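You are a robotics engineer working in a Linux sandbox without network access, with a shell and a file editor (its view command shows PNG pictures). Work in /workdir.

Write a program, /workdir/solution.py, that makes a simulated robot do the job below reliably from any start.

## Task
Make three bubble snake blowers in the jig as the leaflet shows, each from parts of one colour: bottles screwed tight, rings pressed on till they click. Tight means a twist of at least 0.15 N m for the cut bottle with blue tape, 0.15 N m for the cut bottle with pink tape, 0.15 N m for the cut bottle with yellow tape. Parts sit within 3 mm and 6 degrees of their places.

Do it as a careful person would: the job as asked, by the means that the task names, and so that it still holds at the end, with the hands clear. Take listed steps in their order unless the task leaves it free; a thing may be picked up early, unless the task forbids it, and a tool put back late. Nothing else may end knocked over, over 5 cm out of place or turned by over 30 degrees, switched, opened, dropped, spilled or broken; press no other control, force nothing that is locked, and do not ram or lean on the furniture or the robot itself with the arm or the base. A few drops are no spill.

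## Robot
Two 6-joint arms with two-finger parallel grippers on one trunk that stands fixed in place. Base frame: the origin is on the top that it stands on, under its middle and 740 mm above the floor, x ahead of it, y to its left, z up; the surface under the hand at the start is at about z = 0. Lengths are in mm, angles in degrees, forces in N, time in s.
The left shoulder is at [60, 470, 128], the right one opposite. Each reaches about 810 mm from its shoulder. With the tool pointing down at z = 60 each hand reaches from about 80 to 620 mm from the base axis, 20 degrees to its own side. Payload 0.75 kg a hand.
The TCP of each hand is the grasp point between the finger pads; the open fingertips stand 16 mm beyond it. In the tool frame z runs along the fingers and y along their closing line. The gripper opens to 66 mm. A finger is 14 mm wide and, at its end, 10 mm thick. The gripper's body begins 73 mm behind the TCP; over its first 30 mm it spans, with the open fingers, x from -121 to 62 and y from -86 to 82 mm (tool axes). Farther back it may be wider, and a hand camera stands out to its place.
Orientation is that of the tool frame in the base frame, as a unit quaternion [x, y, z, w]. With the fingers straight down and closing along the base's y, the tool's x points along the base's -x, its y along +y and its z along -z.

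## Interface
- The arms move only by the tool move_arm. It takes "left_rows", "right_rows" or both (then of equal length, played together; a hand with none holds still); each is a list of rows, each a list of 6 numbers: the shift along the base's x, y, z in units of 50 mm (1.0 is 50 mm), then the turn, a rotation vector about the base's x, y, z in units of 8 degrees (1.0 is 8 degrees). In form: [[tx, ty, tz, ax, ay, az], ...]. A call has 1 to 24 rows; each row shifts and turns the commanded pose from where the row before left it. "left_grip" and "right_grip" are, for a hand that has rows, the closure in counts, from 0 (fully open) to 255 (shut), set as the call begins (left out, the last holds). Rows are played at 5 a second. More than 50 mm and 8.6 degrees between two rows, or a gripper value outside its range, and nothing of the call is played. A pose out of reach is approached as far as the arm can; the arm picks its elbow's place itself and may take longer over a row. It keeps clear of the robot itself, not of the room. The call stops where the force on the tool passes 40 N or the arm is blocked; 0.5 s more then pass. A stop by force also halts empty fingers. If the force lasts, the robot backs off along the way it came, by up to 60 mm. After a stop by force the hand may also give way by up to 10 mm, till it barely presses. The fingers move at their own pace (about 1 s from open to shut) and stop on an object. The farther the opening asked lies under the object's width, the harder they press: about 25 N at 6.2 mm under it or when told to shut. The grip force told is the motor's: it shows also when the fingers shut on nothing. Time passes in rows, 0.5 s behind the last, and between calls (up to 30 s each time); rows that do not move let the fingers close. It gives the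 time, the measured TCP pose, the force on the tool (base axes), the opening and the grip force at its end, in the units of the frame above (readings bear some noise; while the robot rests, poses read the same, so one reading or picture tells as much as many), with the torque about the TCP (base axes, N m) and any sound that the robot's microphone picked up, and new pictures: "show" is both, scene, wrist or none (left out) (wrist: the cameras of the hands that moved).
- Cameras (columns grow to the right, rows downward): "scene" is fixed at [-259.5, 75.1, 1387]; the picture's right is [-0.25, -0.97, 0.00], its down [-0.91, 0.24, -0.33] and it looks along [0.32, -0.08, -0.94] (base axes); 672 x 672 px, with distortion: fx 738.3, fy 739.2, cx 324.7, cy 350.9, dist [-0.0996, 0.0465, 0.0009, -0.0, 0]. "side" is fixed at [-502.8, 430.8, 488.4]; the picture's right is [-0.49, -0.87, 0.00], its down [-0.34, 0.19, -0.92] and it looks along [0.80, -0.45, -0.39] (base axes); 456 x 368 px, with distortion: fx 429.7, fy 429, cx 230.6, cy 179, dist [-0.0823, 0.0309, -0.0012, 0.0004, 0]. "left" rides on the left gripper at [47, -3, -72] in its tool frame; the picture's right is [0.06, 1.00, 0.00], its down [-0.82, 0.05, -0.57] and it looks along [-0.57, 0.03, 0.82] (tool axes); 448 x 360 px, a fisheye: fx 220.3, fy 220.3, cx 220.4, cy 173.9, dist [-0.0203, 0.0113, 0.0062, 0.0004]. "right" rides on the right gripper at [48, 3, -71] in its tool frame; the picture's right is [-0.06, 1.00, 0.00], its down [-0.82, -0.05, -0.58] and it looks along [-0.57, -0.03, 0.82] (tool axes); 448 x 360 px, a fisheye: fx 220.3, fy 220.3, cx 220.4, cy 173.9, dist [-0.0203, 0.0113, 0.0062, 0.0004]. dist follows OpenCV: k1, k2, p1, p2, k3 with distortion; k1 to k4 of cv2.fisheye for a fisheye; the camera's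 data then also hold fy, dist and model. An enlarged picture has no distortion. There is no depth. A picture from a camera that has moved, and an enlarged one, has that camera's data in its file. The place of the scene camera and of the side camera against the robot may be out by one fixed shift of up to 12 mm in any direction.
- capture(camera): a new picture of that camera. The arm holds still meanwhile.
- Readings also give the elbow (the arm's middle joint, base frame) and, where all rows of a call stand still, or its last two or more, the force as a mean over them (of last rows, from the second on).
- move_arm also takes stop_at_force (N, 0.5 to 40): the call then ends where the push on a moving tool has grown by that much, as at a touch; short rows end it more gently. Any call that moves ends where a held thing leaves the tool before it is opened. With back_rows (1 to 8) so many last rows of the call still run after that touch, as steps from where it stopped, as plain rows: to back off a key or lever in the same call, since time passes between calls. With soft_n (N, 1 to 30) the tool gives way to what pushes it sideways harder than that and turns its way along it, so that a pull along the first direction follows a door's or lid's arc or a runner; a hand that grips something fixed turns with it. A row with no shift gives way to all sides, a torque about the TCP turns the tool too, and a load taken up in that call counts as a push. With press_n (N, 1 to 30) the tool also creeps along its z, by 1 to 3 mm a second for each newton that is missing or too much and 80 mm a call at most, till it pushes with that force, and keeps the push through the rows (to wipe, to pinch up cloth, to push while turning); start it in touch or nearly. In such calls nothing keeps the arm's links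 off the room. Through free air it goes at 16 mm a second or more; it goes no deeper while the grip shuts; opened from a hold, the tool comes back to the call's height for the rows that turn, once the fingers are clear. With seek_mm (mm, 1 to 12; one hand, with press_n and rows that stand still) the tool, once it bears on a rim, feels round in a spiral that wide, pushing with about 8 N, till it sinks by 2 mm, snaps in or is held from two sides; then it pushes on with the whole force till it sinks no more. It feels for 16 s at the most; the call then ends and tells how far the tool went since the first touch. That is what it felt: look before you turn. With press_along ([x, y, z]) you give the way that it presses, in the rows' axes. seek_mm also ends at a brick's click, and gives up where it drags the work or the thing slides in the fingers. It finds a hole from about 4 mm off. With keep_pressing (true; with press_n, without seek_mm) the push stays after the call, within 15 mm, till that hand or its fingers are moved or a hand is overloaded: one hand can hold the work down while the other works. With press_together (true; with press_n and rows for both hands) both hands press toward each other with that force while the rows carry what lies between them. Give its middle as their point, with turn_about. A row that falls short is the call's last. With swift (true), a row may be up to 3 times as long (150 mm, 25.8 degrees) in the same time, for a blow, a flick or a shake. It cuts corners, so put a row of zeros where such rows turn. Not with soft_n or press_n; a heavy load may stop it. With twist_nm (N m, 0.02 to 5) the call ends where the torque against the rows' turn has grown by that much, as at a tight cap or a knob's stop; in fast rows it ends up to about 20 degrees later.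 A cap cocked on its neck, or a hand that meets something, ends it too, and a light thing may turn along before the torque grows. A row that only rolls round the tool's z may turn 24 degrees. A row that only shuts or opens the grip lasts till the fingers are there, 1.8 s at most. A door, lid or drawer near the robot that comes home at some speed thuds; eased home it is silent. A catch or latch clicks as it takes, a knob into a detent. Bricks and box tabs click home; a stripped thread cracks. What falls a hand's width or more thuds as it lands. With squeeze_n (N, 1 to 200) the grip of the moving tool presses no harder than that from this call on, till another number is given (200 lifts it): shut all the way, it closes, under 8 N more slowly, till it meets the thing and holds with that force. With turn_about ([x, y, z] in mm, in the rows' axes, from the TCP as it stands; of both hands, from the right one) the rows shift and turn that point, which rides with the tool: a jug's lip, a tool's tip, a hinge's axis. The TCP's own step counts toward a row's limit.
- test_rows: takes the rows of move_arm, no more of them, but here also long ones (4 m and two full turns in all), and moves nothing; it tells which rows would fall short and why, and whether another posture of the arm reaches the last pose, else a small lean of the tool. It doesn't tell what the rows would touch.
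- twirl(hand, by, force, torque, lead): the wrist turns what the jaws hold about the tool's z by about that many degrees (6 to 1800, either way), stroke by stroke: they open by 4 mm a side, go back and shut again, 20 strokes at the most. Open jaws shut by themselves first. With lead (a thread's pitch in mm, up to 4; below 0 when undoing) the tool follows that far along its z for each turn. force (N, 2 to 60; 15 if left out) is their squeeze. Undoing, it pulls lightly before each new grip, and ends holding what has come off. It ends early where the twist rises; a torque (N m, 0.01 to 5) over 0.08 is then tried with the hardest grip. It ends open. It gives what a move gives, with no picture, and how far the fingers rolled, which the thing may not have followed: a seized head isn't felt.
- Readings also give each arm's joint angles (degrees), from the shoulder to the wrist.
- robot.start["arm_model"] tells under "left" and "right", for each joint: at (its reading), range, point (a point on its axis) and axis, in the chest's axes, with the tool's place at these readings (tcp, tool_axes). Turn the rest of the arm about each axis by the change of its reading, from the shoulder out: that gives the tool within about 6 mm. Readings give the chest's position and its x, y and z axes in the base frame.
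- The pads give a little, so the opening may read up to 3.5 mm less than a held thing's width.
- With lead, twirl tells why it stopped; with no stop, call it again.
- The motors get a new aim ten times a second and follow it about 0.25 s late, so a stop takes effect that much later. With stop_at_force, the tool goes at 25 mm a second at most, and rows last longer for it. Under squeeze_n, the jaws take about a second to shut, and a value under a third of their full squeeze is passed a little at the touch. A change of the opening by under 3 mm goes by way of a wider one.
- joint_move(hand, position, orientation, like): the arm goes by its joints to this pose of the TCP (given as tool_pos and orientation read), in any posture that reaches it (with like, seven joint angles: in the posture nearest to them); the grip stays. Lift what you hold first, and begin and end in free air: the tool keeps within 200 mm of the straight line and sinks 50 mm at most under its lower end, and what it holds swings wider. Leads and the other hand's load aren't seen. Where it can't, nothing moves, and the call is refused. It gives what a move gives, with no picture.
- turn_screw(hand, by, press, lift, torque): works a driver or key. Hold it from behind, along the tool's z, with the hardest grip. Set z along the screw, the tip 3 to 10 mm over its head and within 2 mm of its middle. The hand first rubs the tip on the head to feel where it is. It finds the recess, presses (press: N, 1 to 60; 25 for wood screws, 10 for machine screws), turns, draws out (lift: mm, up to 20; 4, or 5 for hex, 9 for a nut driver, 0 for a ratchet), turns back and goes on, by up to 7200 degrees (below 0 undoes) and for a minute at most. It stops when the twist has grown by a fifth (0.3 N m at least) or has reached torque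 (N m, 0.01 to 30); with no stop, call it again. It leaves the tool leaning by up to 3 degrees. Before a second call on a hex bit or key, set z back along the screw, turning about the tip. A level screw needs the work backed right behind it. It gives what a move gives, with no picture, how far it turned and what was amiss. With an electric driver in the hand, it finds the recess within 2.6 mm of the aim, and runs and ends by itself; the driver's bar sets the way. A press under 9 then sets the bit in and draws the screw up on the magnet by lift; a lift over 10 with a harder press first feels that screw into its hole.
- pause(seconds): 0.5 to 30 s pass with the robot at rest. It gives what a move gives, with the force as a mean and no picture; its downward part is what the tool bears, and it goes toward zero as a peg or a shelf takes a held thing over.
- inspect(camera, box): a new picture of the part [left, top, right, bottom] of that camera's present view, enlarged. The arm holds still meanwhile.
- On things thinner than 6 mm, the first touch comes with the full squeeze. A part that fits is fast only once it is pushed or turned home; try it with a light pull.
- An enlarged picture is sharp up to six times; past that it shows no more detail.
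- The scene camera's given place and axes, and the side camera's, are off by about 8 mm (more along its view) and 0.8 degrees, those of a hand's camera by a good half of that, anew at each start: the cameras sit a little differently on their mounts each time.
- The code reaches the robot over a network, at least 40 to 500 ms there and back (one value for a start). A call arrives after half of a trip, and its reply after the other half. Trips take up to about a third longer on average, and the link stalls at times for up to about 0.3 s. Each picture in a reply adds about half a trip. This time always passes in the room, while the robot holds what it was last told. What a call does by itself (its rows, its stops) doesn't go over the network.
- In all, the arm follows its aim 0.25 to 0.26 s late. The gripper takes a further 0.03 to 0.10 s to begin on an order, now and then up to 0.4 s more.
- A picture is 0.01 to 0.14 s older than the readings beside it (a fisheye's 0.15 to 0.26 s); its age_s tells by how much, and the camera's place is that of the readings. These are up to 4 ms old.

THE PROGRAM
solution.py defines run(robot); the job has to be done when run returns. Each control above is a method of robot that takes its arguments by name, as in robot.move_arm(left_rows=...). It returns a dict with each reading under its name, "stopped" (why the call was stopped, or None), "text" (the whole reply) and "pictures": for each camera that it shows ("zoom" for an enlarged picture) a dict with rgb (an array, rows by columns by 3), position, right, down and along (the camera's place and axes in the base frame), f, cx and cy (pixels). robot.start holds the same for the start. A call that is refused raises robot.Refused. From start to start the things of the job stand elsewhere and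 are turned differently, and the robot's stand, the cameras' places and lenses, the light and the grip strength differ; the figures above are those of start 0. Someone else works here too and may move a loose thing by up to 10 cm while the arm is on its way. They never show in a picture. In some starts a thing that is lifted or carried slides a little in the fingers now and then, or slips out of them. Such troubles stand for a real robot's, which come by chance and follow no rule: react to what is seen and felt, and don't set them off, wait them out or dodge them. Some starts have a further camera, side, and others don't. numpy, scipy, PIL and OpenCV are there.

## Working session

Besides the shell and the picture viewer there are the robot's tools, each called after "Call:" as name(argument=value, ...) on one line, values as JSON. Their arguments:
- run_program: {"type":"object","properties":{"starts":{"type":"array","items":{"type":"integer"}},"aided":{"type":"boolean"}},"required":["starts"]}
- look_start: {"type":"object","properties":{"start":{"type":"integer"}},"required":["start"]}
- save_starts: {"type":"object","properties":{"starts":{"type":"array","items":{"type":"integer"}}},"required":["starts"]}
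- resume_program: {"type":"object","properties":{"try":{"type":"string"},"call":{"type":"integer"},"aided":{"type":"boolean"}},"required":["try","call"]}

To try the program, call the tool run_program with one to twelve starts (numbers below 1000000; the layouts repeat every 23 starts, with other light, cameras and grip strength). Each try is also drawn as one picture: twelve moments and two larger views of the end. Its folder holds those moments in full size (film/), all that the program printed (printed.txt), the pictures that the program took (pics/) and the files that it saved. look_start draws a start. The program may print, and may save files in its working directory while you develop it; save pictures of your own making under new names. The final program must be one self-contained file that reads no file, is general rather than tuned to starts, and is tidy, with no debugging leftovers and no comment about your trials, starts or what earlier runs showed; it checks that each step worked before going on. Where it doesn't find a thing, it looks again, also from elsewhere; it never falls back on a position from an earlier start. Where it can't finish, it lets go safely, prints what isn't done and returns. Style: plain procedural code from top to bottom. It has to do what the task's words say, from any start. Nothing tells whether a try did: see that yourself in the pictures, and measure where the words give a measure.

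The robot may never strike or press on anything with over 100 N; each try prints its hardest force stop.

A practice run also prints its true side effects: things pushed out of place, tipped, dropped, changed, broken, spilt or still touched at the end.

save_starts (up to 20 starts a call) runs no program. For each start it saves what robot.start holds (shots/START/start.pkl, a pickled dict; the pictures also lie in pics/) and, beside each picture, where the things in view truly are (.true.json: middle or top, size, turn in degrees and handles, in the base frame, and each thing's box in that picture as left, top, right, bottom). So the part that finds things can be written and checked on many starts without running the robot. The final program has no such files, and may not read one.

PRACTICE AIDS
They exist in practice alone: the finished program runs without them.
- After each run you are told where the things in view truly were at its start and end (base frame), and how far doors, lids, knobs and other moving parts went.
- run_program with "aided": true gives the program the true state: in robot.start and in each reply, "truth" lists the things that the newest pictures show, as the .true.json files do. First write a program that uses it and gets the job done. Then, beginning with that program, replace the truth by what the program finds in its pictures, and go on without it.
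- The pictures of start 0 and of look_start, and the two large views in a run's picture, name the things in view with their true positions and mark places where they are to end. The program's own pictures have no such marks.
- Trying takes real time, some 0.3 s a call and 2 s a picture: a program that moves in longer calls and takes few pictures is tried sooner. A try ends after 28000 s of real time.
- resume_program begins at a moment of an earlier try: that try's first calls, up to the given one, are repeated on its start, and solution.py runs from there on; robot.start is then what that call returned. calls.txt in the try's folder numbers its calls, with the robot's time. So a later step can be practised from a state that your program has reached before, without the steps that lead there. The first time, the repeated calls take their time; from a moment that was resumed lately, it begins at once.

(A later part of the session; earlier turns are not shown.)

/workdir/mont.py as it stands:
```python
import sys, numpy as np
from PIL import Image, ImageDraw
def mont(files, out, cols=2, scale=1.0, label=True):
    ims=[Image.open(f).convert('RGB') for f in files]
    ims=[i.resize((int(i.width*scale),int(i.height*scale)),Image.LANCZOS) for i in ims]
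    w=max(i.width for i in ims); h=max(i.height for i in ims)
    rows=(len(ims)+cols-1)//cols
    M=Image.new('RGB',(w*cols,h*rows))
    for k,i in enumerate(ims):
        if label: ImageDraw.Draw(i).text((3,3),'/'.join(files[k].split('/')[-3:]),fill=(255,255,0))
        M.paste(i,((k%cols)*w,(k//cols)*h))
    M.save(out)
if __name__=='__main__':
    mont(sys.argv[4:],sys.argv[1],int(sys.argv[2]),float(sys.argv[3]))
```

```bash
cd /workdir; head -48 runs/005_start0/printed.txt | cut -c1-200; ls runs/005_start0/pics; P=runs/005_start0/pics; python3 mont.py tmp/a.png 3 1.3 $P/001*.png $P/002*.png $P/003*.png $P/006*.png $P/007*.png $P/008*.png
```

```text
/workdir/runs/005_start0 2 ['.link', 'solution.py', 'printed.txt', 'pics'] True
zero real 0.69 t 1.1 [347.3, -64.2, 223.2] [-0.8   0.46  0.11] [1.3, 1.4, 1.7] [54.7, 32.0, 0.0, 44.1, 0.0, 104.9, 54.5] None
up60 real 0.86 t 2.2 [347.1, -64.3, 274.3] [ 0.   -0.11  0.23] [-0.9, -3.1, 0.0] [54.7, 42.5, 0.0, 14.0, 0.0, 123.4, 54.5] None
zero real 0.83 t 3.2 [347.1, -64.2, 274.8] [ 0.11 -0.11  0.23] [-0.7, 0.0, 1.1] [54.7, 42.6, 0.0, 13.8, 0.0, 123.5, 54.5] None
zero real 0.76 t 4.2 [347.1, -64.2, 274.6] [ 0.   -0.11  0.23] [-0.7, -0.4, 0.4] [54.7, 42.6, 0.0, 13.8, 0.0, 123.5, 54.5] None
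dn60 real 0.94 t 5.4 [347.6, -64.0, 198.6] [-1.95  1.37  0.  ] [9.7, 13.9, 4.3] [54.7, 32.0, 0.0, 48.9, 0.0, 101.5, 54.6] None
zero real 1.58 t 6.4 [346.5, -65.6, 196.6] [-2.29  1.6   0.  ] [1.4, 1.5, -2.3] [54.7, 31.8, 0.0, 49.7, 0.0, 101.3, 54.6] None
x+1 real 0.66 t 7.2 [347.3, -64.2, 199.7] [-1.83  1.26  0.  ] [-1.4, -1.5, -4.1] [54.7, 31.8, 0.0, 49.1, 0.0, 101.3, 54.6] None
x+1 real 0.55 t 8.0 [347.4, -64.2, 200.1] [-1.83  1.26  0.11] [1.1, 0.3, -2.9] [54.7, 31.8, 0.0, 49.1, 0.0, 101.3, 54.6] None
x+1 real 0.72 t 8.8 [348.4, -63.3, 203.2] [-1.38  0.92  0.11] [-2.7, -4.3, -4.2] [54.7, 31.8, 0.0, 48.4, 0.0, 101.5, 54.5] None
x+1 real 0.82 t 9.6 [348.9, -63.9, 204.1] [-1.26  0.92  0.11] [-5.1, -4.7, -6.0] [54.6, 31.8, 0.0, 48.3, 0.0, 101.6, 54.4] None
x+1 real 0.79 t 10.5 [350.4, -64.9, 205.0] [-1.26  0.92  0.11] [-4.5, -6.5, -4.8] [54.4, 31.8, 0.0, 48.0, 0.0, 101.7, 54.2] None
x+1 real 1.42 t 11.3 [350.9, -65.4, 205.3] [-1.26  0.92  0.11] [-6.2, -6.2, -5.3] [54.3, 31.8, 0.0, 48.0, 0.0, 101.8, 54.1] None
x-1 real 0.71 t 12.1 [351.0, -65.1, 206.0] [-1.26  0.8   0.11] [-4.7, -5.6, -4.0] [54.3, 31.8, 0.0, 47.9, 0.0, 101.8, 54.1] None
x-1 real 0.80 t 12.9 [351.0, -65.1, 206.1] [-1.26  0.8   0.11] [-0.8, 0.2, -3.3] [54.3, 31.8, 0.0, 47.9, 0.0, 101.8, 54.1] None
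x-1 real 0.68 t 13.7 [351.0, -65.2, 206.3] [-1.26  0.8   0.11] [1.7, 0.8, -2.1] [54.3, 31.7, 0.0, 47.9, 0.0, 101.8, 54.1] None
x-1 real 0.72 t 14.5 [350.5, -64.8, 206.4] [-1.15  0.8   0.11] [2.9, 3.8, 0.4] [54.4, 31.7, 0.0, 47.9, 0.0, 101.8, 54.2] None
x-1 real 0.70 t 15.3 [350.1, -64.6, 206.3] [-1.15  0.8   0.11] [5.7, 8.1, 3.3] [54.4, 31.7, 0.0, 47.9, 0.0, 101.8, 54.3] None
x-1 real 0.69 t 16.1 [348.4, -64.1, 204.4] [-1.26  0.92  0.11] [9.7, 11.6, 4.8] [54.6, 31.7, 0.0, 48.3, 0.0, 101.6, 54.4] None
y+1 real 1.42 t 17.0 [347.9, -63.7, 204.5] [-1.26  0.92  0.11] [5.3, 7.2, 1.8] [54.7, 31.7, 0.0, 48.3, 0.0, 101.6, 54.5] None
y+1 real 0.73 t 17.8 [347.9, -63.7, 204.7] [-1.26  0.92  0.11] [-3.2, -4.6, -4.6] [54.7, 31.7, 0.0, 48.3, 0.0, 101.7, 54.5] None
y+1 real 0.77 t 18.8 [347.9, -63.2, 207.5] [-1.15  0.8   0.11] [-6.2, -7.4, -4.7] [54.7, 31.7, 0.0, 47.7, 0.0, 102.0, 54.6] None
y+1 real 0.72 t 19.6 [347.9, -62.8, 208.1] [-1.03  0.69  0.11] [-5.5, -7.6, -5.4] [54.7, 31.7, 0.0, 47.6, 0.0, 102.0, 54.6] None
y+1 real 0.66 t 20.4 [347.8, -62.4, 208.6] [-0.92  0.69  0.11] [-6.6, -9.4, -5.9] [54.8, 31.7, 0.0, 47.5, 0.0, 102.0, 54.6] None
y+1 real 0.73 t 21.2 [347.7, -61.5, 212.1] [-0.57  0.46  0.11] [-7.7, -11.7, -5.9] [54.8, 31.8, 0.0, 46.7, 0.0, 102.3, 54.7] None
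y-1 real 1.36 t 22.1 [347.7, -61.5, 212.2] [-0.57  0.46  0.11] [-3.1, -4.5, -1.4] [54.8, 31.8, 0.0, 46.7, 0.0, 102.3, 54.7] None
y-1 real 0.75 t 23.0 [347.6, -61.5, 212.1] [-0.57  0.46  0.11] [3.9, 3.6, 3.0] [54.8, 31.8, 0.0, 46.7, 0.0, 102.3, 54.7] None
y-1 real 0.86 t 23.8 [347.7, -61.5, 210.6] [-0.8   0.46  0.11] [6.1, 7.3, 4.8] [54.8, 31.7, 0.0, 47.0, 0.0, 102.2, 54.7] None
y-1 real 0.70 t 24.6 [347.3, -61.7, 209.2] [-0.92  0.57  0.11] [6.6, 8.5, 4.4] [54.8, 31.7, 0.0, 47.3, 0.0, 102.1, 54.7] None
y-1 real 0.73 t 25.4 [347.1, -62.5, 207.3] [-1.03  0.8   0.11] [6.7, 11.4, 3.5] [54.8, 31.7, 0.0, 47.8, 0.0, 101.9, 54.7] None
y-1 real 0.77 t 26.3 [347.2, -63.1, 206.1] [-1.15  0.92  0.11] [7.8, 11.0, 4.7] [54.8, 31.7, 0.0, 48.0, 0.0, 101.8, 54.7] None
z+1 real 0.70 t 27.1 [347.1, -63.2, 204.7] [-1.26  0.92  0.11] [7.6, 11.3, 3.2] [54.8, 31.7, 0.0, 48.3, 0.0, 101.6, 54.7] None
z+1 real 1.52 t 27.9 [346.7, -63.7, 204.8] [-1.49  1.03  0.11] [2.5, 3.3, -2.3] [54.8, 31.6, 0.0, 48.3, 0.0, 101.8, 54.7] None
z+1 real 0.73 t 28.7 [346.5, -64.0, 205.0] [-1.6   1.15  0.11] [-1.4, -0.8, -4.3] [54.8, 31.6, 0.0, 48.3, 0.0, 102.0, 54.6] None
z+1 real 0.75 t 29.5 [346.3, -64.3, 207.4] [-1.49  1.15  0.11] [1.4, 1.3, -1.4] [54.8, 31.6, 0.0, 47.9, 0.0, 102.4, 54.6] None
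z+1 real 0.61 t 30.3 [346.1, -64.7, 207.7] [-1.6   1.15  0.11] [-1.7, -2.2, -4.2] [54.8, 31.6, 0.0, 47.8, 0.0, 102.5, 54.6] None
z+1 real 0.70 t 31.2 [346.2, -64.7, 208.4] [-1.6   1.15  0.11] [-2.3, -4.0, -4.5] [54.8, 31.6, 0.0, 47.7, 0.0, 102.6, 54.6] None
z-1 real 0.59 t 32.0 [346.2, -64.7, 208.7] [-1.49  1.15  0.11] [-0.5, -0.4, -3.0] [54.8, 31.6, 0.0, 47.6, 0.0, 102.7, 54.6] None
z-1 real 0.52 t 32.8 [346.4, -64.5, 208.9] [-1.37  1.03  0.11] [2.5, 5.2, 0.8] [54.8, 31.6, 0.0, 47.6, 0.0, 102.6, 54.6] None
z-1 real 1.38 t 33.6 [346.6, -64.3, 209.1] [-1.26  0.92  0.11] [6.0, 6.7, 3.3] [54.8, 31.5, 0.0, 47.7, 0.0, 102.4, 54.6] None
z-1 real 0.62 t 34.4 [346.8, -64.0, 207.9] [-1.15  0.92  0.11] [7.8, 11.5, 3.9] [54.8, 31.5, 0.0, 47.9, 0.0, 102.1, 54.6] None
z-1 real 0.69 t 35.3 [346.9, -63.6, 207.2] [-1.15  0.8   0.11] [7.4, 10.7, 5.5] [54.8, 31.5, 0.0, 48.1, 0.0, 101.8, 54.6] None
z-1 real 0.74 t 36.1 [347.3, -63.3, 206.1] [-1.15  0.8   0.11] [7.0, 11.1, 5.5] [54.7, 31.5, 0.0, 48.3, 0.0, 101.6, 54.6] None
dn100 real 1.19 t 37.5 [346.2, -65.6, 110.2] [-0.92  0.69  0.  ] [6.0, 5.9, 1.8] [54.7, 30.4, 0.0, 68.6, 0.0, 82.2, 54.7] None
cap 1.4401054382324219 dict_keys(['stopped', 'text', 'taken', 'pictures'])
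insp 1.1613268852233887 1.19 times; it has an f, cx and cy of its own {'position': array([298.4, -61.6, 181.9]), 'right': array([ 0.059 ,  0.9981, -0.0177]), 'down': array([ 0.8237, -0.0387,  0.5658])
insp 0.9337637424468994 0.47 times; it has an f, cx and cy of its own {'position': array([298.4, -61.6, 181.9]), 'right': array([ 0.059 ,  0.9981, -0.0177]), 'down': array([ 0.8237, -0.0387,  0.5658])
insp 1.1135656833648682 1.15 times; it has an f, cx and cy of its own {'position': array([298.4, -61.6, 181.8]), 'right': array([ 0.059 ,  0.9981, -0.0178]), 'down': array([ 0.8237, -0.0386,  0.5658])
000_left.json
000_left.png
000_right.json
000_right.png
000_scene.json
000_scene.png
000_side.json
000_side.png
050_right.json
050_right.png
051_zoom.json
051_zoom.png
052_zoom.json
052_zoom.png
054_zoom.json
054_zoom.png
055_scene.json
055_scene.png
056_zoom.json
056_zoom.png
057_right.json
057_right.png
058_right.json
058_right.pngTraceback (most recent call last):
  File "/workdir/mont.py", line 14, in <module>
    mont(sys.argv[4:],sys.argv[1],int(sys.argv[2]),float(sys.argv[3]))
    ~~~~^^^^^^^^^^^^^^^^^^^^^^^^^^^^^^^^^^^^^^^^^^^^^^^^^^^^^^^^^^^^^^
  File "/workdir/mont.py", line 4, in mont
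    ims=[Image.open(f).convert('RGB') for f in files]
         ~~~~~~~~~~^^^
    fp = builtins.open(filename, "rb")
FileNotFoundError: [Errno 2] No such file or directory: 'runs/005_start0/pics/001*.png'
```

View /workdir/tmp/a.png

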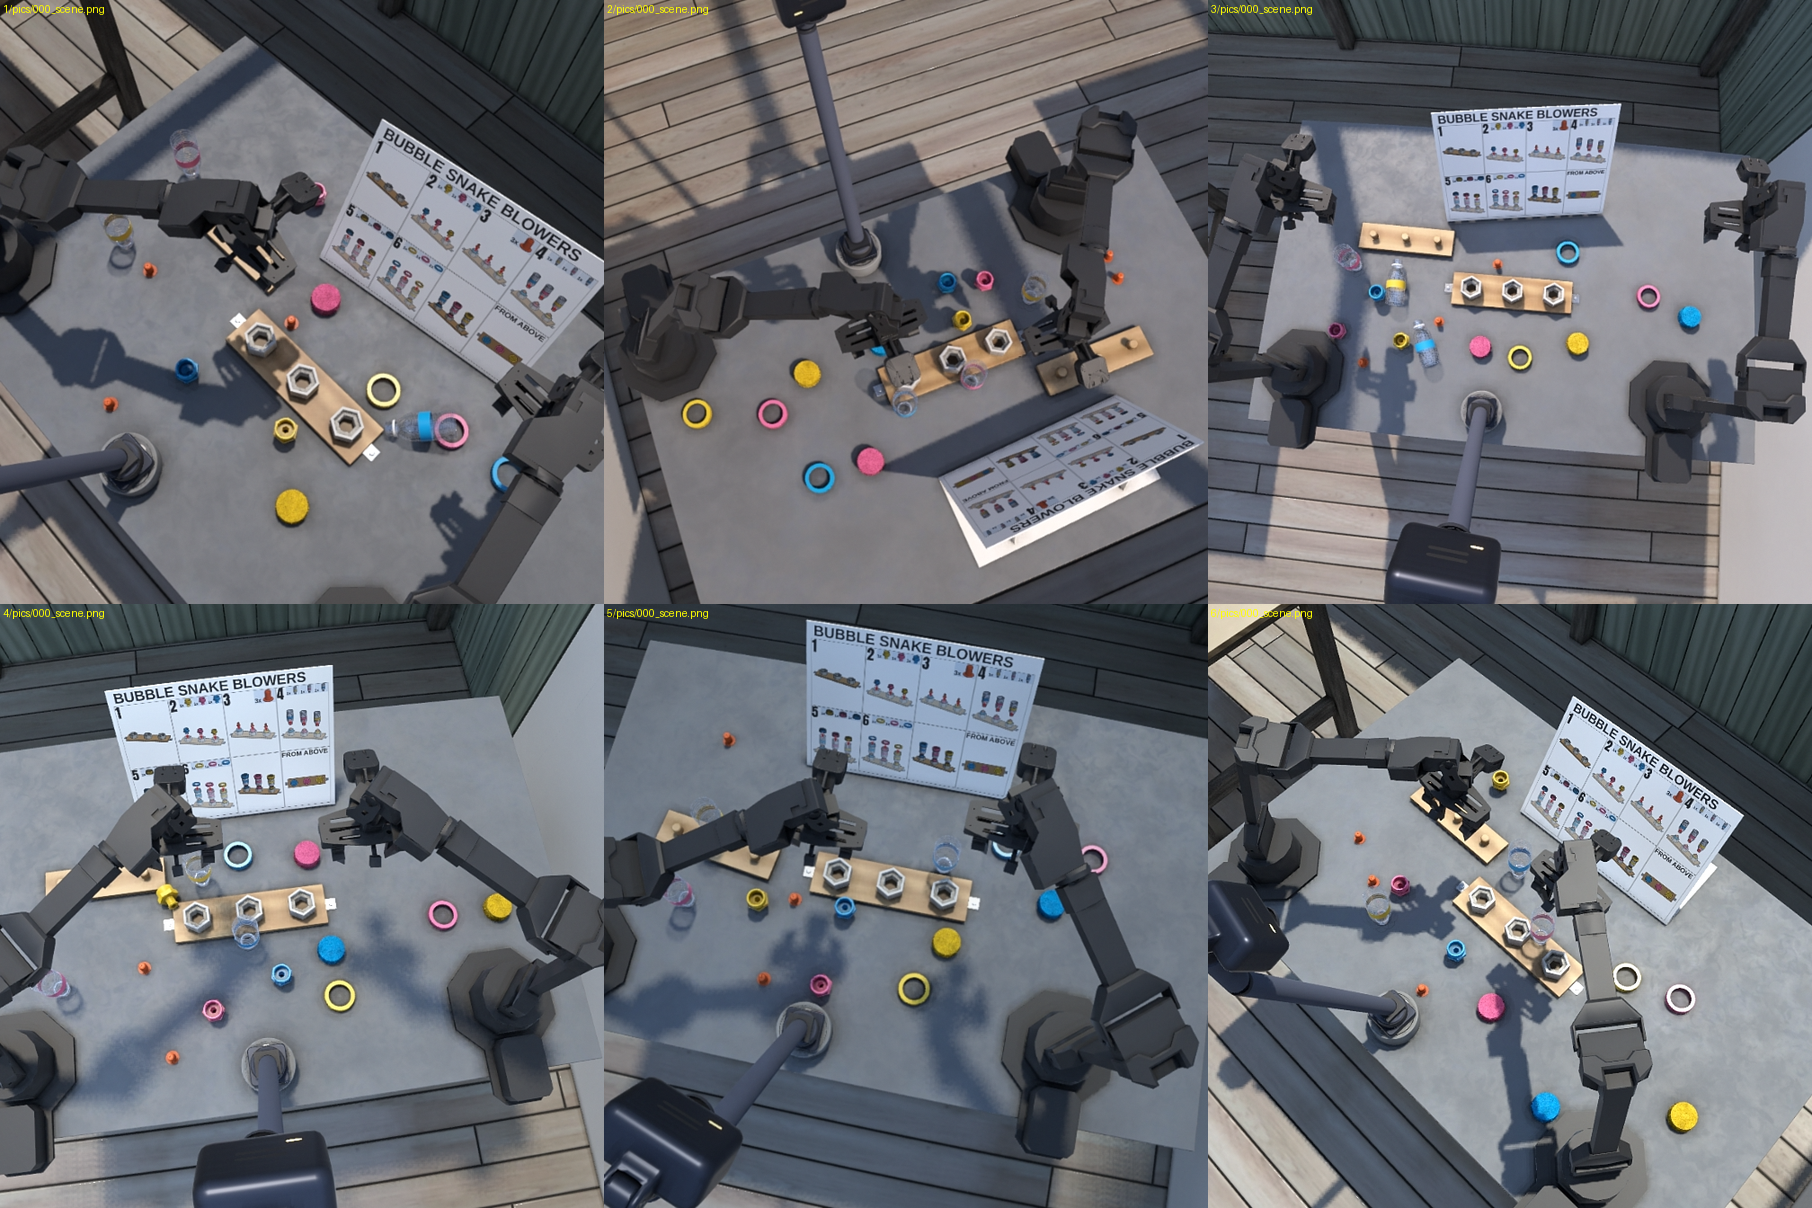

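```bash
cd /workdir; P=runs/005_start0/pics; python3 mont.py tmp/a.png 3 1.1 $P/050*.png $P/051*.png $P/052*.png $P/056*.png $P/057*.png $P/058*.png
```

```text
(no output)
```

View /workdir/tmp/a.png

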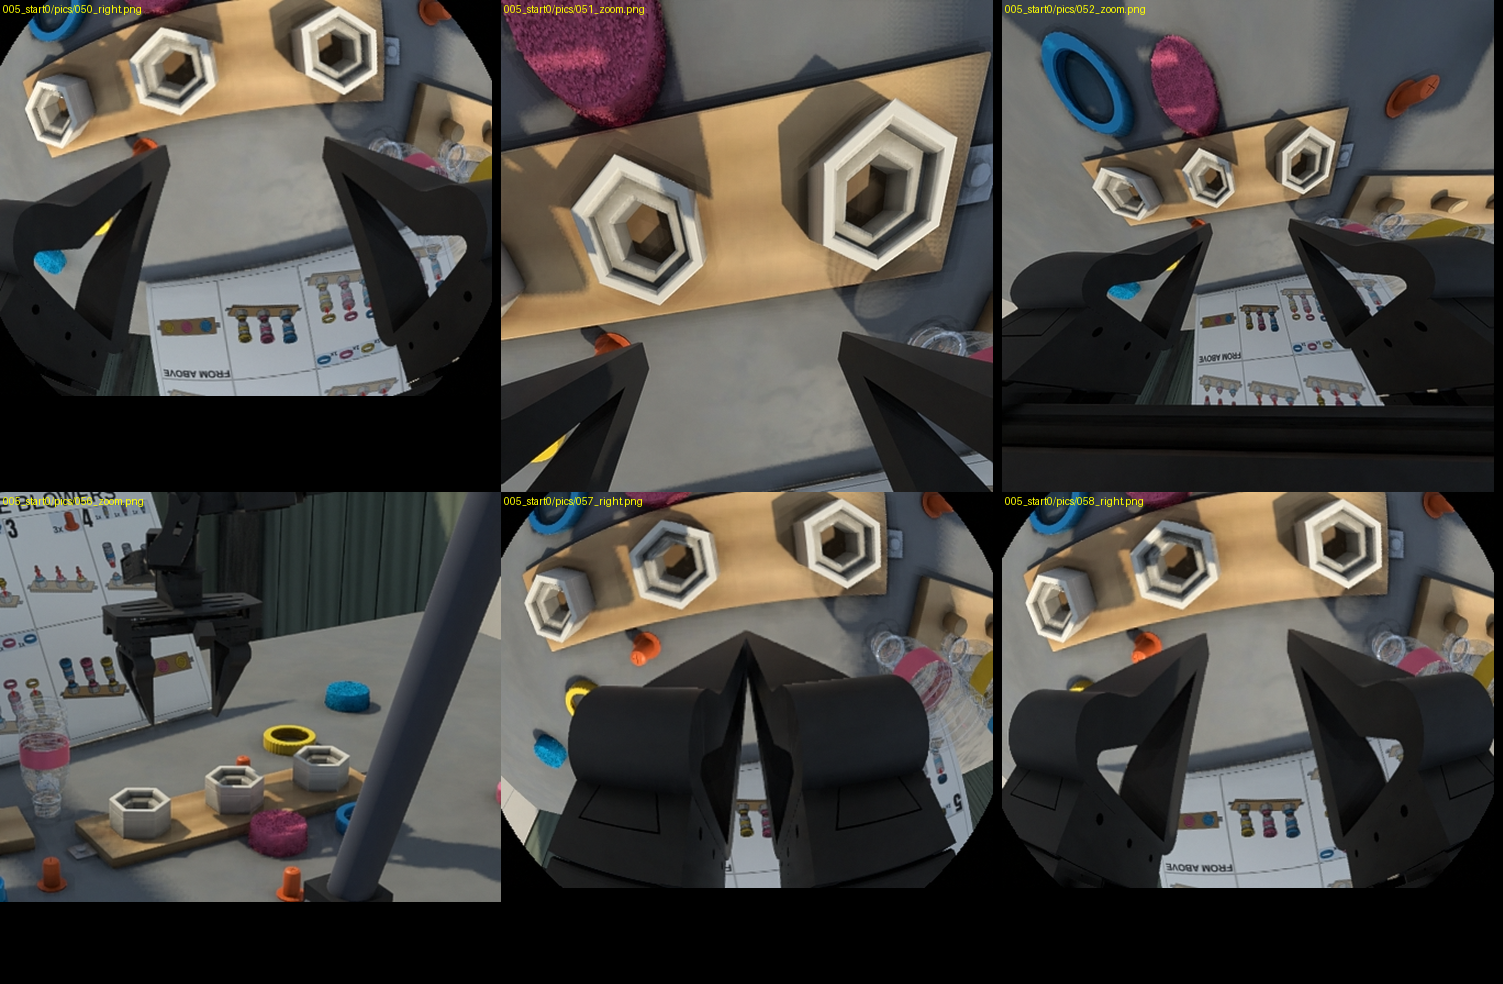

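```bash
cd /workdir; mkdir -p dev; cat > dev/base.py <<'EOF'
import numpy as np, cv2, pickle, json, time
from scipy.spatial.transform import Rotation as Rot
rad=np.radians
def rot(v): return Rot.from_rotvec(v,degrees=True).as_matrix()
def rotvec(R): return Rot.from_matrix(R).as_rotvec(degrees=True)
def pose(R=np.eye(3),p=(0,0,0)):
    T=np.eye(4); T[:3,:3]=R; T[:3,3]=p; return T
inv=np.linalg.inv
def apply(T,P): return np.asarray(P,float)@T[:3,:3].T+T[:3,3]
DOWN=np.diag([-1.,1,-1])
def tool(p,heading=0,tilt=0): return pose(rot([0,0,heading])@rot([0,-tilt,0])@DOWN,p)
def readpose(r,h): return pose(Rot.from_quat(r[h+'_orientation']).as_matrix(),r[h+'_tool_pos'])
SIDE={'left':1,'right':-1}
L1,L2,L3,OFF=305.94,300.,200.,11.31
def fk(h,q):
    s=SIDE[h]
    R=rot([0,0,-s*q[0]]); p=np.array([60,470*s,128.])
    R=R@rot([0,q[1],0]); p=p+R@[60,0,300]
    R=R@rot([0,q[2],0]); p=p+R@[0,0,L2]
    R=R@rot([0,0,-s*q[3]])@rot([0,q[4],0])@rot([0,0,-s*q[5]])
    return pose(R,p+R[:,2]*L3)
def ik(h,T):
    s=SIDE[h]
    w=T[:3,3]-T[:3,2]*L3-[60,470*s,128.]
    head=np.degrees(np.arctan2(w[1],w[0])); r=np.hypot(w[0],w[1]); d=np.hypot(r,w[2])
    c=(d*d-L1*L1-L2*L2)/(2*L1*L2)
    if abs(c)>1: return None
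    e=np.arccos(c)
    sh=np.degrees(np.arctan2(r,w[2])-np.arctan2(L2*np.sin(e),L1+L2*c))-OFF
    el=np.degrees(e)+OFF
    M=(rot([0,0,head])@rot([0,sh+el,0])).T@T[:3,:3]
    a=np.arctan2(M[1,2],M[0,2]); b=np.arccos(np.clip(M[2,2],-1,1)); c=np.arctan2(M[2,1],-M[2,0])
    return np.array([-s*head,sh,el,-s*np.degrees(a),np.degrees(b),-s*np.degrees(c)])
def joints(r,h): return np.array(r[h+'_joint angles'])[[0,1,3,4,5,6]]
def camera(c):
    d=dict(c); d['T']=pose(Rot.from_matrix(np.array([c['right'],c['down'],c['along']],float).T).as_matrix(),c['position']); return d
def project(c,P,T=None):
    X=apply(inv(c['T'] if T is None else T),P)
    x,y,z=X[...,0],X[...,1],X[...,2]
    m=c.get('model'); k=c.get('dist')
    if m=='fisheye':
        r=np.hypot(x,y)+1e-9; t=np.arctan2(r,z); t2=t*t
        g=t*(1+t2*(k[0]+t2*(k[1]+t2*(k[2]+t2*k[3]))))/r; u,v=x*g,y*g
    else:
        u,v=x/z,y/z
        if m=='radial':
            r2=u*u+v*v; g=1+r2*(k[0]+r2*(k[1]+r2*k[4]))
            u,v=u*g+2*k[2]*u*v+k[3]*(r2+2*u*u), v*g+k[2]*(r2+2*v*v)+2*k[3]*u*v
    return np.stack([c['f']*u+c['cx'],c.get('fy',c['f'])*v+c['cy']],-1)
def load(path):
    c=camera(json.load(open(path+'.json'))); c['rgb']=cv2.imread(path+'.png')[...,::-1].copy(); return c
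def rows_to(A,B,step=45.,turn=8.,nmin=1):
    d=B[:3,3]-A[:3,3]; w=rotvec(B[:3,:3]@A[:3,:3].T)
    n=int(max(nmin,np.ceil(np.linalg.norm(d)/step),np.ceil(np.linalg.norm(w)/turn)))
    return [list(d/50/n)+list(w/8/n)]*n
EOF
python3 - <<'EOF'
import sys; sys.path.insert(0,'/workdir/dev')
from base import *
np.set_printoptions(precision=2,suppress=True,linewidth=200)
for i in range(0,40,5):
    s=pickle.load(open(f'/workdir/shots/{i}/start.pkl','rb'))
    for h in SIDE:
        T=readpose(s,h); q=joints(s,h); F=fk(h,q)
        c=camera(s['pictures'][h]); X=inv(T)@c['T']
        print(i,h,s['chest position'],F[:3,3]-T[:3,3],rotvec(F[:3,:3]@T[:3,:3].T),ik(h,T)-q, X[:3,3], rotvec(X[:3,:3]), c['f'],c['rgb'].shape)
print([ (i,pickle.load(open(f'/workdir/shots/{i}/start.pkl','rb'))['pictures']['scene']['f']) for i in range(40)])
print([i for i in range(40) if 'side' not in pickle.load(open(f'/workdir/shots/{i}/start.pkl','rb'))['pictures']])
print(s['pictures']['scene'].keys())
EOF
```

```text
0 left [0.0, 0.0, 128.0] [ 0.31  0.03 -0.22] [0.01 0.09 0.02] [ 0.04 -0.11  0.09 -0.03 -0.07  0.02] [ 47.86  -3.12 -71.96] [-28.02 -26.38  83.54] 220.3 (360, 448, 3)
0 right [0.0, 0.0, 128.0] [ 0.2   0.31 -0.78] [-0.09  0.06  0.09] [-0.   -0.19  0.18  0.   -0.1   0.08] [ 48.71   2.99 -71.36] [-26.8  -28.51  90.12] 220.3 (360, 448, 3)
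5 left [0.0, -0.1, 128.0] [ 0.34 -0.28 -0.48] [-0.02 -0.01 -0.06] [ 0.02 -0.07  0.03 -0.    0.07  0.08] [ 47.45  -3.13 -71.68] [-28.16 -26.45  83.62] 220.3 (360, 448, 3)
5 right [0.0, -0.1, 128.0] [ 0.28  0.3  -0.33] [-0.1   0.12  0.07] [-0.02 -0.16  0.11  0.   -0.1   0.06] [ 47.58   1.72 -71.84] [-26.85 -28.48  90.11] 220.3 (360, 448, 3)
10 left [0.0, 0.2, 128.1] [0.41 0.07 0.05] [-0.01  0.05 -0.08] [ 0.06 -0.1   0.1  -0.03 -0.05  0.14] [ 48.02  -3.07 -71.84] [-28.09 -26.53  83.64] 220.3 (360, 448, 3)
10 right [0.0, 0.2, 128.1] [ 0.12  0.39 -1.27] [-0.02  0.12  0.12] [ 0.03 -0.11 -0.06 -0.1   0.09  0.12] [ 48.96   3.45 -71.37] [-26.97 -28.56  90.16] 220.3 (360, 448, 3)
15 left [-0.1, 0.2, 127.9] [ 0.21 -0.14 -0.2 ] [-0.07  0.05 -0.07] [ 0.05 -0.04  0.01 -0.08  0.03  0.11] [ 47.21  -2.47 -71.76] [-27.91 -26.35  83.61] 220.3 (360, 448, 3)
15 right [-0.1, 0.2, 127.9] [ 0.48  0.34 -0.43] [ 0.04  0.09 -0.01] [ 0.06 -0.16  0.19 -0.1  -0.05  0.03] [ 46.31   2.28 -71.78] [-26.66 -28.41  90.18] 220.3 (360, 448, 3)
20 left [0.0, -0.0, 128.0] [ 0.08 -0.04 -0.27] [-0.01  0.02 -0.11] [ 0.   -0.01 -0.05 -0.01  0.04  0.11] [ 47.43  -3.16 -71.64] [-27.91 -26.51  83.61] 220.3 (360, 448, 3)
20 right [0.0, -0.0, 128.0] [ 0.21 -0.26 -0.69] [0.01 0.1  0.01] [ 0.05 -0.12 -0.   -0.01  0.02  0.06] [ 48.1    1.86 -71.34] [-26.78 -28.52  90.2 ] 220.3 (360, 448, 3)
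25 left [0.1, -0.0, 127.9] [ 0.12 -0.54 -0.4 ] [-0.06  0.06  0.03] [-0.   -0.09  0.04 -0.09  0.04 -0.03] [ 46.96  -2.66 -72.27] [-28.12 -26.44  83.57] 220.3 (360, 448, 3)
25 right [0.1, -0.0, 127.9] [ 0.37  0.66 -0.52] [ 0.02  0.1  -0.03] [ 0.04 -0.19  0.2  -0.09 -0.04 -0.01] [ 46.02   2.47 -71.97] [-26.87 -28.41  90.3 ] 220.3 (360, 448, 3)
30 left [-0.0, -0.1, 128.0] [ 0.42 -0.05 -0.24] [0.04 0.01 0.05] [ 0.03 -0.09  0.09  0.02 -0.03 -0.02] [ 47.84  -3.01 -71.87] [-28.12 -26.44  83.44] 220.3 (360, 448, 3)
30 right [-0.0, -0.1, 128.0] [-0.    0.38 -0.56] [-0.01  0.12  0.07] [ 0.01 -0.1   0.03 -0.09 -0.01  0.06] [ 48.56   3.03 -71.35] [-26.84 -28.51  90.1 ] 220.3 (360, 448, 3)
35 left [-0.1, 0.0, 128.0] [ 0.21 -0.41 -0.71] [0.12 0.2  0.01] [-0.02 -0.21  0.09 -0.03 -0.11 -0.03] [ 46.91  -3.15 -72.15] [-28.1  -26.46  83.65] 220.3 (360, 448, 3)
35 right [-0.1, 0.0, 128.0] [-0.26  0.62 -0.44] [ 0.01 -0.02  0.1 ] [-0.06 -0.15  0.2   0.02 -0.03  0.04] [ 46.56   1.92 -71.56] [-26.9  -28.74  90.23] 220.3 (360, 448, 3)
[(0, 738.3), (1, 729.2), (2, 760.5), (3, 487.2), (4, 653.1), (5, 697.4), (6, 786.2), (7, 740.9), (8, 644.9), (9, 801.3), (10, 771.0), (11, 740.8), (12, 525.1), (13, 738.5), (14, 534.2), (15, 703.7), (16, 737.6), (17, 508.4), (18, 534.0), (19, 695.9), (20, 526.6), (21, 514.4), (22, 790.0), (23, 754.7), (24, 619.5), (25, 834.3), (26, 498.8), (27, 778.7), (28, 692.1), (29, 574.9), (30, 571.0), (31, 511.6), (32, 614.9), (33, 544.4), (34, 787.4), (35, 670.7), (36, 793.6), (37, 491.4), (38, 650.0), (39, 728.1)]
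[]
dict_keys(['position', 'right', 'down', 'along', 'f', 'cx', 'cy', 'fy', 'dist', 'model', 'age_s', 'rgb'])
```

```bash
cd /workdir; cat > dev/exp.py <<'EOF'
from base import *
np.set_printoptions(precision=1,suppress=True,linewidth=220)
S={}
def init(robot):
    S['robot']=robot; S['r']=robot.start; S['log']=[]
    S['cmd']={h:readpose(robot.start,h) for h in SIDE}
def go(h,T,step=45,turn=8,nmin=1,pad=0,tag='',quiet=False,**k):
    rows=rows_to(S['cmd'][h],T,step,turn,nmin)+[[0]*6]*pad
    while rows:
        kk={h+'_rows':rows[:24]}; rows=rows[24:]
        if 'grip' in k: kk[h+'_grip']=k.pop('grip')
        r=S['robot'].move_arm(**kk,**k)
    S['cmd'][h]=T.copy(); S['r']=r
    M=readpose(r,h); qc=ik(h,T)
    S['log'].append((tag,h,T.copy(),{a:b for a,b in r.items() if a!='pictures'}))
    if not quiet: print(tag,h,'t%.1f'%r['t'],'cmd',T[:3,3],'err',M[:3,3]-T[:3,3],rotvec(M[:3,:3]@T[:3,:3].T),'dq',None if qc is None else np.round(ik(h,M)-qc,2).tolist(),'F',r[h+'_contact_force'],r['stopped'] or '')
    return r
def rel(h,d=(0,0,0),w=(0,0,0),**k):
    T=S['cmd'][h].copy(); T[:3,3]+=d; T[:3,:3]=rot(w)@T[:3,:3]; return go(h,T,**k)
def zoom(h,P,half):
    c=camera(S['r']['pictures'][h]); u,v=project(c,np.array(P,float))
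    return S['robot'].inspect(camera=h,box=[int(u-half),int(v-half),int(u+half),int(v+half)])
def done(): pickle.dump(S['log'],open('log.pkl','wb'))
EOF
cat > solution.py <<'EOF'
import sys; sys.path.insert(0,'/workdir/dev')
from exp import *
def run(robot):
    init(robot)
    h='right'
    go(h,tool([300,-200,180]),show='wrist',tag='a')
    go(h,tool([300,-160,100]),show='wrist',tag='b')
    rel(h,tag='zero',pad=1)
    for d in ([3,0,0],[-3,0,0],[0,3,0],[0,-3,0],[0,0,4],[0,0,-4]):
        for i in range(3): rel(h,d,tag=str(d))
    rel(h,tag='zero',pad=1)
    rel(h,tag='zero',pad=3)
    go(h,tool([300,-160,100],60),show='wrist',tag='c')
    go(h,tool([300,-160,100],120),show='wrist',tag='d')
    go(h,tool([300,-160,100],-60),show='wrist',tag='e')
    go(h,tool([300,-160,100],0),show='wrist',tag='f')
    go(h,tool([300,-60,100],0),show='wrist',tag='g')
    go(h,tool([300,-60,180],0),show='wrist',tag='h')
    go(h,tool([280,-260,100],60,30),show='wrist',tag='i')
    go(h,tool([250,-270,40],110,45),show='wrist',tag='j')
    zoom(h,[217,-196,7],50); zoom(h,[233,-104,11],40);zoom(h,[315,-155,25],40)
    go(h,tool([340,-240,45],60,45),show='wrist',tag='k')
    zoom(h,[369,-151,13],35);zoom(h,[315,-155,25],45)
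    go(h,tool([300,-300,200],0),tag='l')
    h='left'
    go(h,tool([260,370,150],-60,0),show='wrist',tag='m')
    go(h,tool([260,340,45],-80,45),show='wrist',tag='n')
    zoom(h,[267,257,22],45);zoom(h,[398,143,72],55);zoom(h,[488,256,58],55)
    go(h,tool([400,400,150],-60,45),tag='o')
    go(h,tool([430,360,70],-60,55),show='wrist',tag='p')
    zoom(h,[488,256,58],75); zoom(h,[488,256,20],35); zoom(h,[488,256,100],45)
    go(h,tool([400,400,190],-60,0),tag='q')
    go(h,tool([267,210,110],-90,0),show='wrist',tag='r')
    zoom(h,[267,257,40],45)
    done()
EOF
```

```text
(no output)
```

Call:
run_program(starts=[0])

```text
start 0: the program crashed; ended at 58 s after 51 calls; force stops 1, the hardest at 45 N; side effects: none; picture: runs/006_start0/film.png
truly, at the start (base frame, mm): blue mouthpiece middle [224.0, 190.0, 22.0], turned -105.0 degrees; one-way valve middle [369.0, -151.0, 13.0], turned 167.0 degrees; blue terry hood middle [492.0, -384.0, 11.0], turned -91.0 degrees; pink mouthpiece middle [267.0, 257.0, 22.0], turned -156.0 degrees; one-way valve middle [148.0, -60.0, 13.0], turned 31.0 degrees; pink terry hood middle [233.0, -104.0, 11.0], turned -154.0 degrees; yellow mouthpiece middle [92.0, 251.0, 22.0], turned -29.0 degrees; one-way valve middle [264.0, 114.0, 13.0], turned -115.0 degrees; yellow terry hood middle [269.0, -562.0, 11.0], turned 32.0 degrees; cut bottle with blue tape middle [488.0, 256.0, 58.0], turned 62.0 degrees; blue clamp ring middle [217.0, -196.0, 7.0], turned -90.0 degrees; cut bottle with pink tape middle [397.0, 62.0, 58.0], turned 50.0 degrees; pink clamp ring middle [184.0, -377.0, 7.0], turned 130.0 degrees; cut bottle with yellow tape middle [398.0, 143.0, 72.0], turned -126.0 degrees; yellow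 clamp ring middle [420.0, -247.0, 7.0], turned 65.0 degrees; peg board middle [384.0, 220.0, 17.0], turned -98.0 degrees
truly, at the end (base frame, mm): blue mouthpiece middle [224.0, 190.0, 22.0], turned -105.0 degrees; one-way valve middle [369.0, -151.0, 13.0], turned 167.0 degrees; blue terry hood middle [492.0, -384.0, 11.0], turned -91.0 degrees; pink mouthpiece middle [267.0, 257.0, 22.0], turned -156.0 degrees; one-way valve middle [148.0, -60.0, 13.0], turned 31.0 degrees; pink terry hood middle [233.0, -104.0, 11.0], turned -154.0 degrees; yellow mouthpiece middle [92.0, 251.0, 22.0], turned -29.0 degrees; one-way valve middle [264.0, 114.0, 13.0], turned -115.0 degrees; yellow terry hood middle [269.0, -562.0, 11.0], turned 32.0 degrees; cut bottle with blue tape middle [488.0, 256.0, 58.0], turned 62.0 degrees; blue clamp ring middle [217.0, -196.0, 7.0], turned -90.0 degrees; cut bottle with pink tape middle [397.0, 62.0, 58.0], turned 50.0 degrees; pink clamp ring middle [184.0, -377.0, 7.0], turned 130.0 degrees; cut bottle with yellow tape middle [398.0, 143.0, 72.0], turned -126.0 degrees; yellow clamp ring middle [420.0, -247.0, 7.0], turned 65.0 degrees; peg board middle [384.0, 220.0, 17.0], turned -98.0 degrees
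.7, -1.7] 
h right t35.3 cmd [300. -60. 180.] err [ -4.7  -2.  -12.2] [-1.   0.5  0.1] dq [0.42, 0.01, 2.33, -0.12, -1.21, 0.31] F [-0.3, 1.4, -3.1] 
i right t37.7 cmd [ 280. -260.  100.] err [0.  0.  5.5] [0.1 1.4 0.6] dq [-0.96, -0.05, -1.41, 0.93, 3.01, -1.2] F [5.6, 4.2, 0.3] 
j right t39.8 cmd [ 250. -270.   40.] err [-4.7 -0.6  5.9] [-0.1  1.7  0.3] dq [-0.05, -0.86, -0.25, -1.33, 2.0, 2.41] F [-5.8, -0.6, 0.9] 
k right t42.4 cmd [ 340. -240.   45.] err [-26.4  -9.8   2.8] [-0.2  0.5 12.3] dq [-5.04, -1.82, 1.16, -16.47, 10.26, 2.83] F [-3.3, -1.0, -0.7] stopped in row 7 (right hand): the force on the tool passed its limit at 45 N (the readings are from after the stop); the commanded pose is now the measured one
l right t45.4 cmd [ 300. -300.  200.] err [-26.1  -9.1   1.2] [8.5 0.3 8.8] dq [-4.13, -7.57, 7.15, 7.84, -3.03, -14.05] F [-4.7, -3.3, -3.2] 
m left t47.9 cmd [260. 370. 150.] err [-0.4  1.   2.6] [-0.5  0.5  0.2] dq [-0.78, -0.1, -0.43, 0.69, 0.81, -0.8] F [5.7, -1.7, 1.8] 
n left t49.9 cmd [260. 340.  45.] err [ 0.1 -0.4  5.7] [-0.1 -0.  -0.5] dq [-0.02, -1.17, -0.59, -1.46, 1.12, 1.77] F [1.3, -0.9, 2.3] 
o left t52.1 cmd [400. 400. 150.] err [-4.8 -1.5  2.1] [-1.2  0.6 -0.4] dq [-0.48, -0.41, 0.35, 0.52, 1.53, -0.05] F [-5.5, -1.7, -0.8] 
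p left t53.5 cmd [430. 360.  70.] err [-0.3  3.   4.4] [-0.4 -0.2 -0.4] dq [-0.84, -0.42, -0.29, -0.99, 1.17, 0.49] F [0.9, 1.4, 2.4] 
q left t56.1 cmd [400. 400. 190.] err [-2.7  0.1 -1.1] [-1.2  0.6 -0. ] dq [-0.7, -0.25, 0.51, 1.35, 0.08, -0.88] F [-6.7, 2.2, -2.4] 
r left t58.1 cmd [267. 210. 110.] err [-2.3  0.1  4.4] [-0.4  0.6 -0.2] dq [-0.12, -0.57, -0.22, 0.75, 0.84, -0.57] F [-1.9, 1.6, 2.1] 
Traceback (most recent call last):
  File "solution.py", line 34, in run
    zoom(h,[267,257,40],45)
    ~~~~^^^^^^^^^^^^^^^^^^^
  File "/workdir/dev/exp.py", line 22, in zoom
    return S['robot'].inspect(camera=h,box=[int(u-half),int(v-half),int(u+half),int(v+half)])
           ~~~~~~~~~~~~~~~~~~^^^^^^^^^^^^^^^^^^^^^^^^^^^^^^^^^^^^^^^^^^^^^^^^^^^^^^^^^^^^^^^^
Refused: -4 is not a number from 0 to 360
```

```bash
cd /workdir; head -30 runs/006_start0/printed.txt | cut -c1-170; ls runs/006_start0/pics/*.png | xargs -n1 basename | tr '\n' ' '
```

```text
a right t1.4 cmd [ 300. -200.  180.] err [-0.2  1.7  1.1] [-0.3  0.2 -0.1] dq [0.23, 0.44, -0.76, -0.06, 0.72, 0.36] F [6.6, 6.3, 1.9] 
b right t2.5 cmd [ 300. -160.  100.] err [-2.  -1.7  7.1] [ 0.6 -0.6  0.1] dq [0.13, -1.42, 0.53, -0.11, 0.09, 0.06] F [1.7, 0.9, 3.1] 
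zero right t3.6 cmd [ 300. -160.  100.] err [-1.8 -0.9  6.4] [ 0.7 -0.6  0.1] dq [0.15, -1.3, 0.5, -0.04, -0.1, 0.04] F [0.1, 0.8, 3.3] 
[3, 0, 0] right t4.4 cmd [ 303. -160.  100.] err [-3.  -2.3  3.6] [ 0.5 -0.3  0.1] dq [0.13, -1.23, 0.99, 0.01, -0.33, 0.01] F [-3.4, -3.9, -0.7] 
[3, 0, 0] right t5.2 cmd [ 306. -160.  100.] err [-3.4 -4.3  2.4] [ 0.3 -0.2  0.1] dq [-0.02, -1.37, 1.44, 0.04, -0.48, -0.15] F [-5.6, -5.9, -2.5] 
[3, 0, 0] right t6.0 cmd [ 309. -160.  100.] err [-3.9 -3.9  2.8] [ 0.3 -0.2  0.1] dq [0.07, -1.4, 1.4, 0.04, -0.41, -0.06] F [-5.5, -6.2, -1.3] 
[-3, 0, 0] right t6.8 cmd [ 306. -160.  100.] err [-1.5 -3.4  2.7] [ 0.3 -0.2  0.1] dq [-0.16, -1.06, 0.94, 0.04, -0.29, -0.28] F [-2.3, -3.2, -0.9] 
[-3, 0, 0] right t7.7 cmd [ 303. -160.  100.] err [ 0.2 -2.4  2.8] [ 0.3 -0.2  0.1] dq [-0.26, -0.75, 0.48, 0.04, -0.14, -0.38] F [0.5, 0.9, 0.2] 
[-3, 0, 0] right t8.5 cmd [ 300. -160.  100.] err [-0.6 -1.7  1.2] [0.1 0.  0.2] dq [-0.12, -0.44, 0.37, 0.08, -0.02, -0.38] F [4.1, 5.4, 1.1] 
[0, 3, 0] right t9.3 cmd [ 300. -157.  100.] err [-2.  -3.3  1.5] [0.  0.  0.2] dq [-0.06, -0.77, 0.78, 0.0, -0.01, -0.29] F [-1.3, -3.8, -1.9] 
[0, 3, 0] right t10.1 cmd [ 300. -154.  100.] err [-2.6 -5.1  2. ] [ 0.2 -0.1  0.2] dq [-0.17, -1.27, 1.38, 0.05, -0.36, -0.42] F [-3.8, -5.2, -1.6] 
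[0, 3, 0] right t11.0 cmd [ 300. -151.  100.] err [-2.3 -5.1  2.7] [ 0.3 -0.2  0.1] dq [-0.19, -1.39, 1.41, 0.03, -0.44, -0.32] F [-3.7, -6.6, -1.4] 
[0, -3, 0] right t11.8 cmd [ 300. -154.  100.] err [-2.3 -2.   2.7] [ 0.3 -0.2  0.1] dq [0.08, -0.96, 0.8, 0.03, -0.25, -0.05] F [0.4, -0.4, 0.1] 
[0, -3, 0] right t12.6 cmd [ 300. -157.  100.] err [-1.5  0.   2.8] [ 0.3 -0.2  0.1] dq [0.16, -0.6, 0.27, 0.03, -0.08, 0.03] F [2.2, 2.7, -0.1] 
[0, -3, 0] right t13.4 cmd [ 300. -160.  100.] err [-0.9  0.5  1.1] [0.  0.  0.1] dq [0.15, -0.1, -0.08, 0.0, 0.18, 0.03] F [4.0, 5.9, 0.2] 
[0, 0, 4] right t14.2 cmd [ 300. -160.  104.] err [-2.  -1.5 -2.7] [-0.5  0.3  0.2] dq [0.1, 0.11, 0.4, -0.01, 0.06, -0.12] F [3.0, 3.8, -3.6] 
[0, 0, 4] right t15.0 cmd [ 300. -160.  108.] err [-3.  -3.1 -5. ] [-0.7  0.6  0.2] dq [0.05, 0.13, 0.84, 0.03, -0.08, -0.19] F [0.7, 1.8, -4.2] 
[0, 0, 4] right t15.8 cmd [ 300. -160.  112.] err [-3.8 -3.8 -6.2] [-0.8  0.7  0.2] dq [0.07, 0.12, 1.11, 0.06, -0.17, -0.17] F [0.0, -0.3, -4.8] 
[0, 0, -4] right t16.7 cmd [ 300. -160.  108.] err [-2.6 -2.8 -1.3] [-0.5  0.5  0.2] dq [0.01, -0.19, 0.53, 0.09, 0.3, -0.25] F [1.3, 2.0, -1.5] 
[0, 0, -4] right t17.5 cmd [ 300. -160.  104.] err [-1.1 -0.8  2.9] [0.  0.1 0.2] dq [0.01, -0.38, -0.06, 0.1, 0.51, -0.25] F [1.7, 3.3, 0.9] 
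[0, 0, -4] right t18.3 cmd [ 300. -160.  100.] err [-0.3 -0.1  5.4] [ 0.5 -0.2  0.1] dq [-0.03, -0.72, -0.1, 0.11, 0.31, -0.18] F [2.5, 3.2, 1.7] 
zero right t19.3 cmd [ 300. -160.  100.] err [-0.4 -0.3  5.1] [ 0.5 -0.2  0.1] dq [-0.03, -0.74, -0.01, 0.11, 0.25, -0.19] F [1.9, 3.6, 1.8] 
zero right t20.7 cmd [ 300. -160.  100.] err [-0.5 -0.5  4.9] [ 0.5 -0.2  0.1] dq [-0.04, -0.76, 0.07, 0.11, 0.2, -0.19] F [3.1, 2.7, 1.9] 
c right t22.9 cmd [ 300. -160.  100.] err [-2.7 -2.6  4.3] [0.4 1.2 0.1] dq [-0.51, -0.7, 0.1, 1.23, 1.01, -1.05] F [-2.2, -2.7, -0.8] 
d right t25.2 cmd [ 300. -160.  100.] err [-2.6 -3.4  3.9] [-0.6  1.8 -0.4] dq [-0.55, -0.07, -0.67, 1.12, 2.29, -0.52] F [-5.1, -5.7, -1.0] 
e right t30.6 cmd [ 300. -160.  100.] err [-2.6 -3.1 -0.5] [-1.4 -0.3  0.3] dq [0.56, -0.12, 0.28, -1.12, 0.75, 0.72] F [0.0, -0.9, -1.8] 
f right t32.9 cmd [ 300. -160.  100.] err [-1.9 -0.8 -0.1] [-0.2  0.1  0. ] dq [0.17, -0.15, 0.23, -0.05, 0.17, 0.19] F [5.1, 7.1, -0.7] 
g right t34.2 cmd [300. -60. 100.] err [-5.9 -5.8  1.1] [ 0.2 -0.2  0.1] dq [0.3, -1.83, 2.74, -0.09, -1.23, 0.21] F [-5.1, -7.7, -1.7] 
h right t35.3 cmd [300. -60. 180.] err [ -4.7  -2.  -12.2] [-1.   0.5  0.1] dq [0.42, 0.01, 2.33, -0.12, -1.21, 0.31] F [-0.3, 1.4, -3.1] 
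i right t37.7 cmd [ 280. -260.  100.] err [0.  0.  5.5] [0.1 1.4 0.6] dq [-0.96, -0.05, -1.41, 0.93, 3.01, -1.2] F [5.6, 4.2, 0.3] 
000_left.png 000_right.png 000_scene.png 000_side.png 001_right.png 002_right.png 027_right.png 029_right.png 030_right.png 032_right.png 033_right.png 034_right.png 035_right.png 037_right.png 038_zoom.png 039_zoom.png 040_zoom.png 041_right.png 042_zoom.png 043_zoom.png 046_left.png 047_left.png 048_zoom.png 049_zoom.png 050_zoom.png 053_left.png 054_zoom.png 055_zoom.png 056_zoom.png 058_left.png 
```

```bash
cd /workdir; P=runs/006_start0/pics; python3 mont.py tmp/a.png 4 1 $P/037*.png $P/038*.png $P/039*.png $P/041*.png $P/047*.png $P/048*.png $P/049*.png $P/050*.png $P/053*.png $P/054*.png $P/055*.png $P/056*.png
```

```text
(no output)
```

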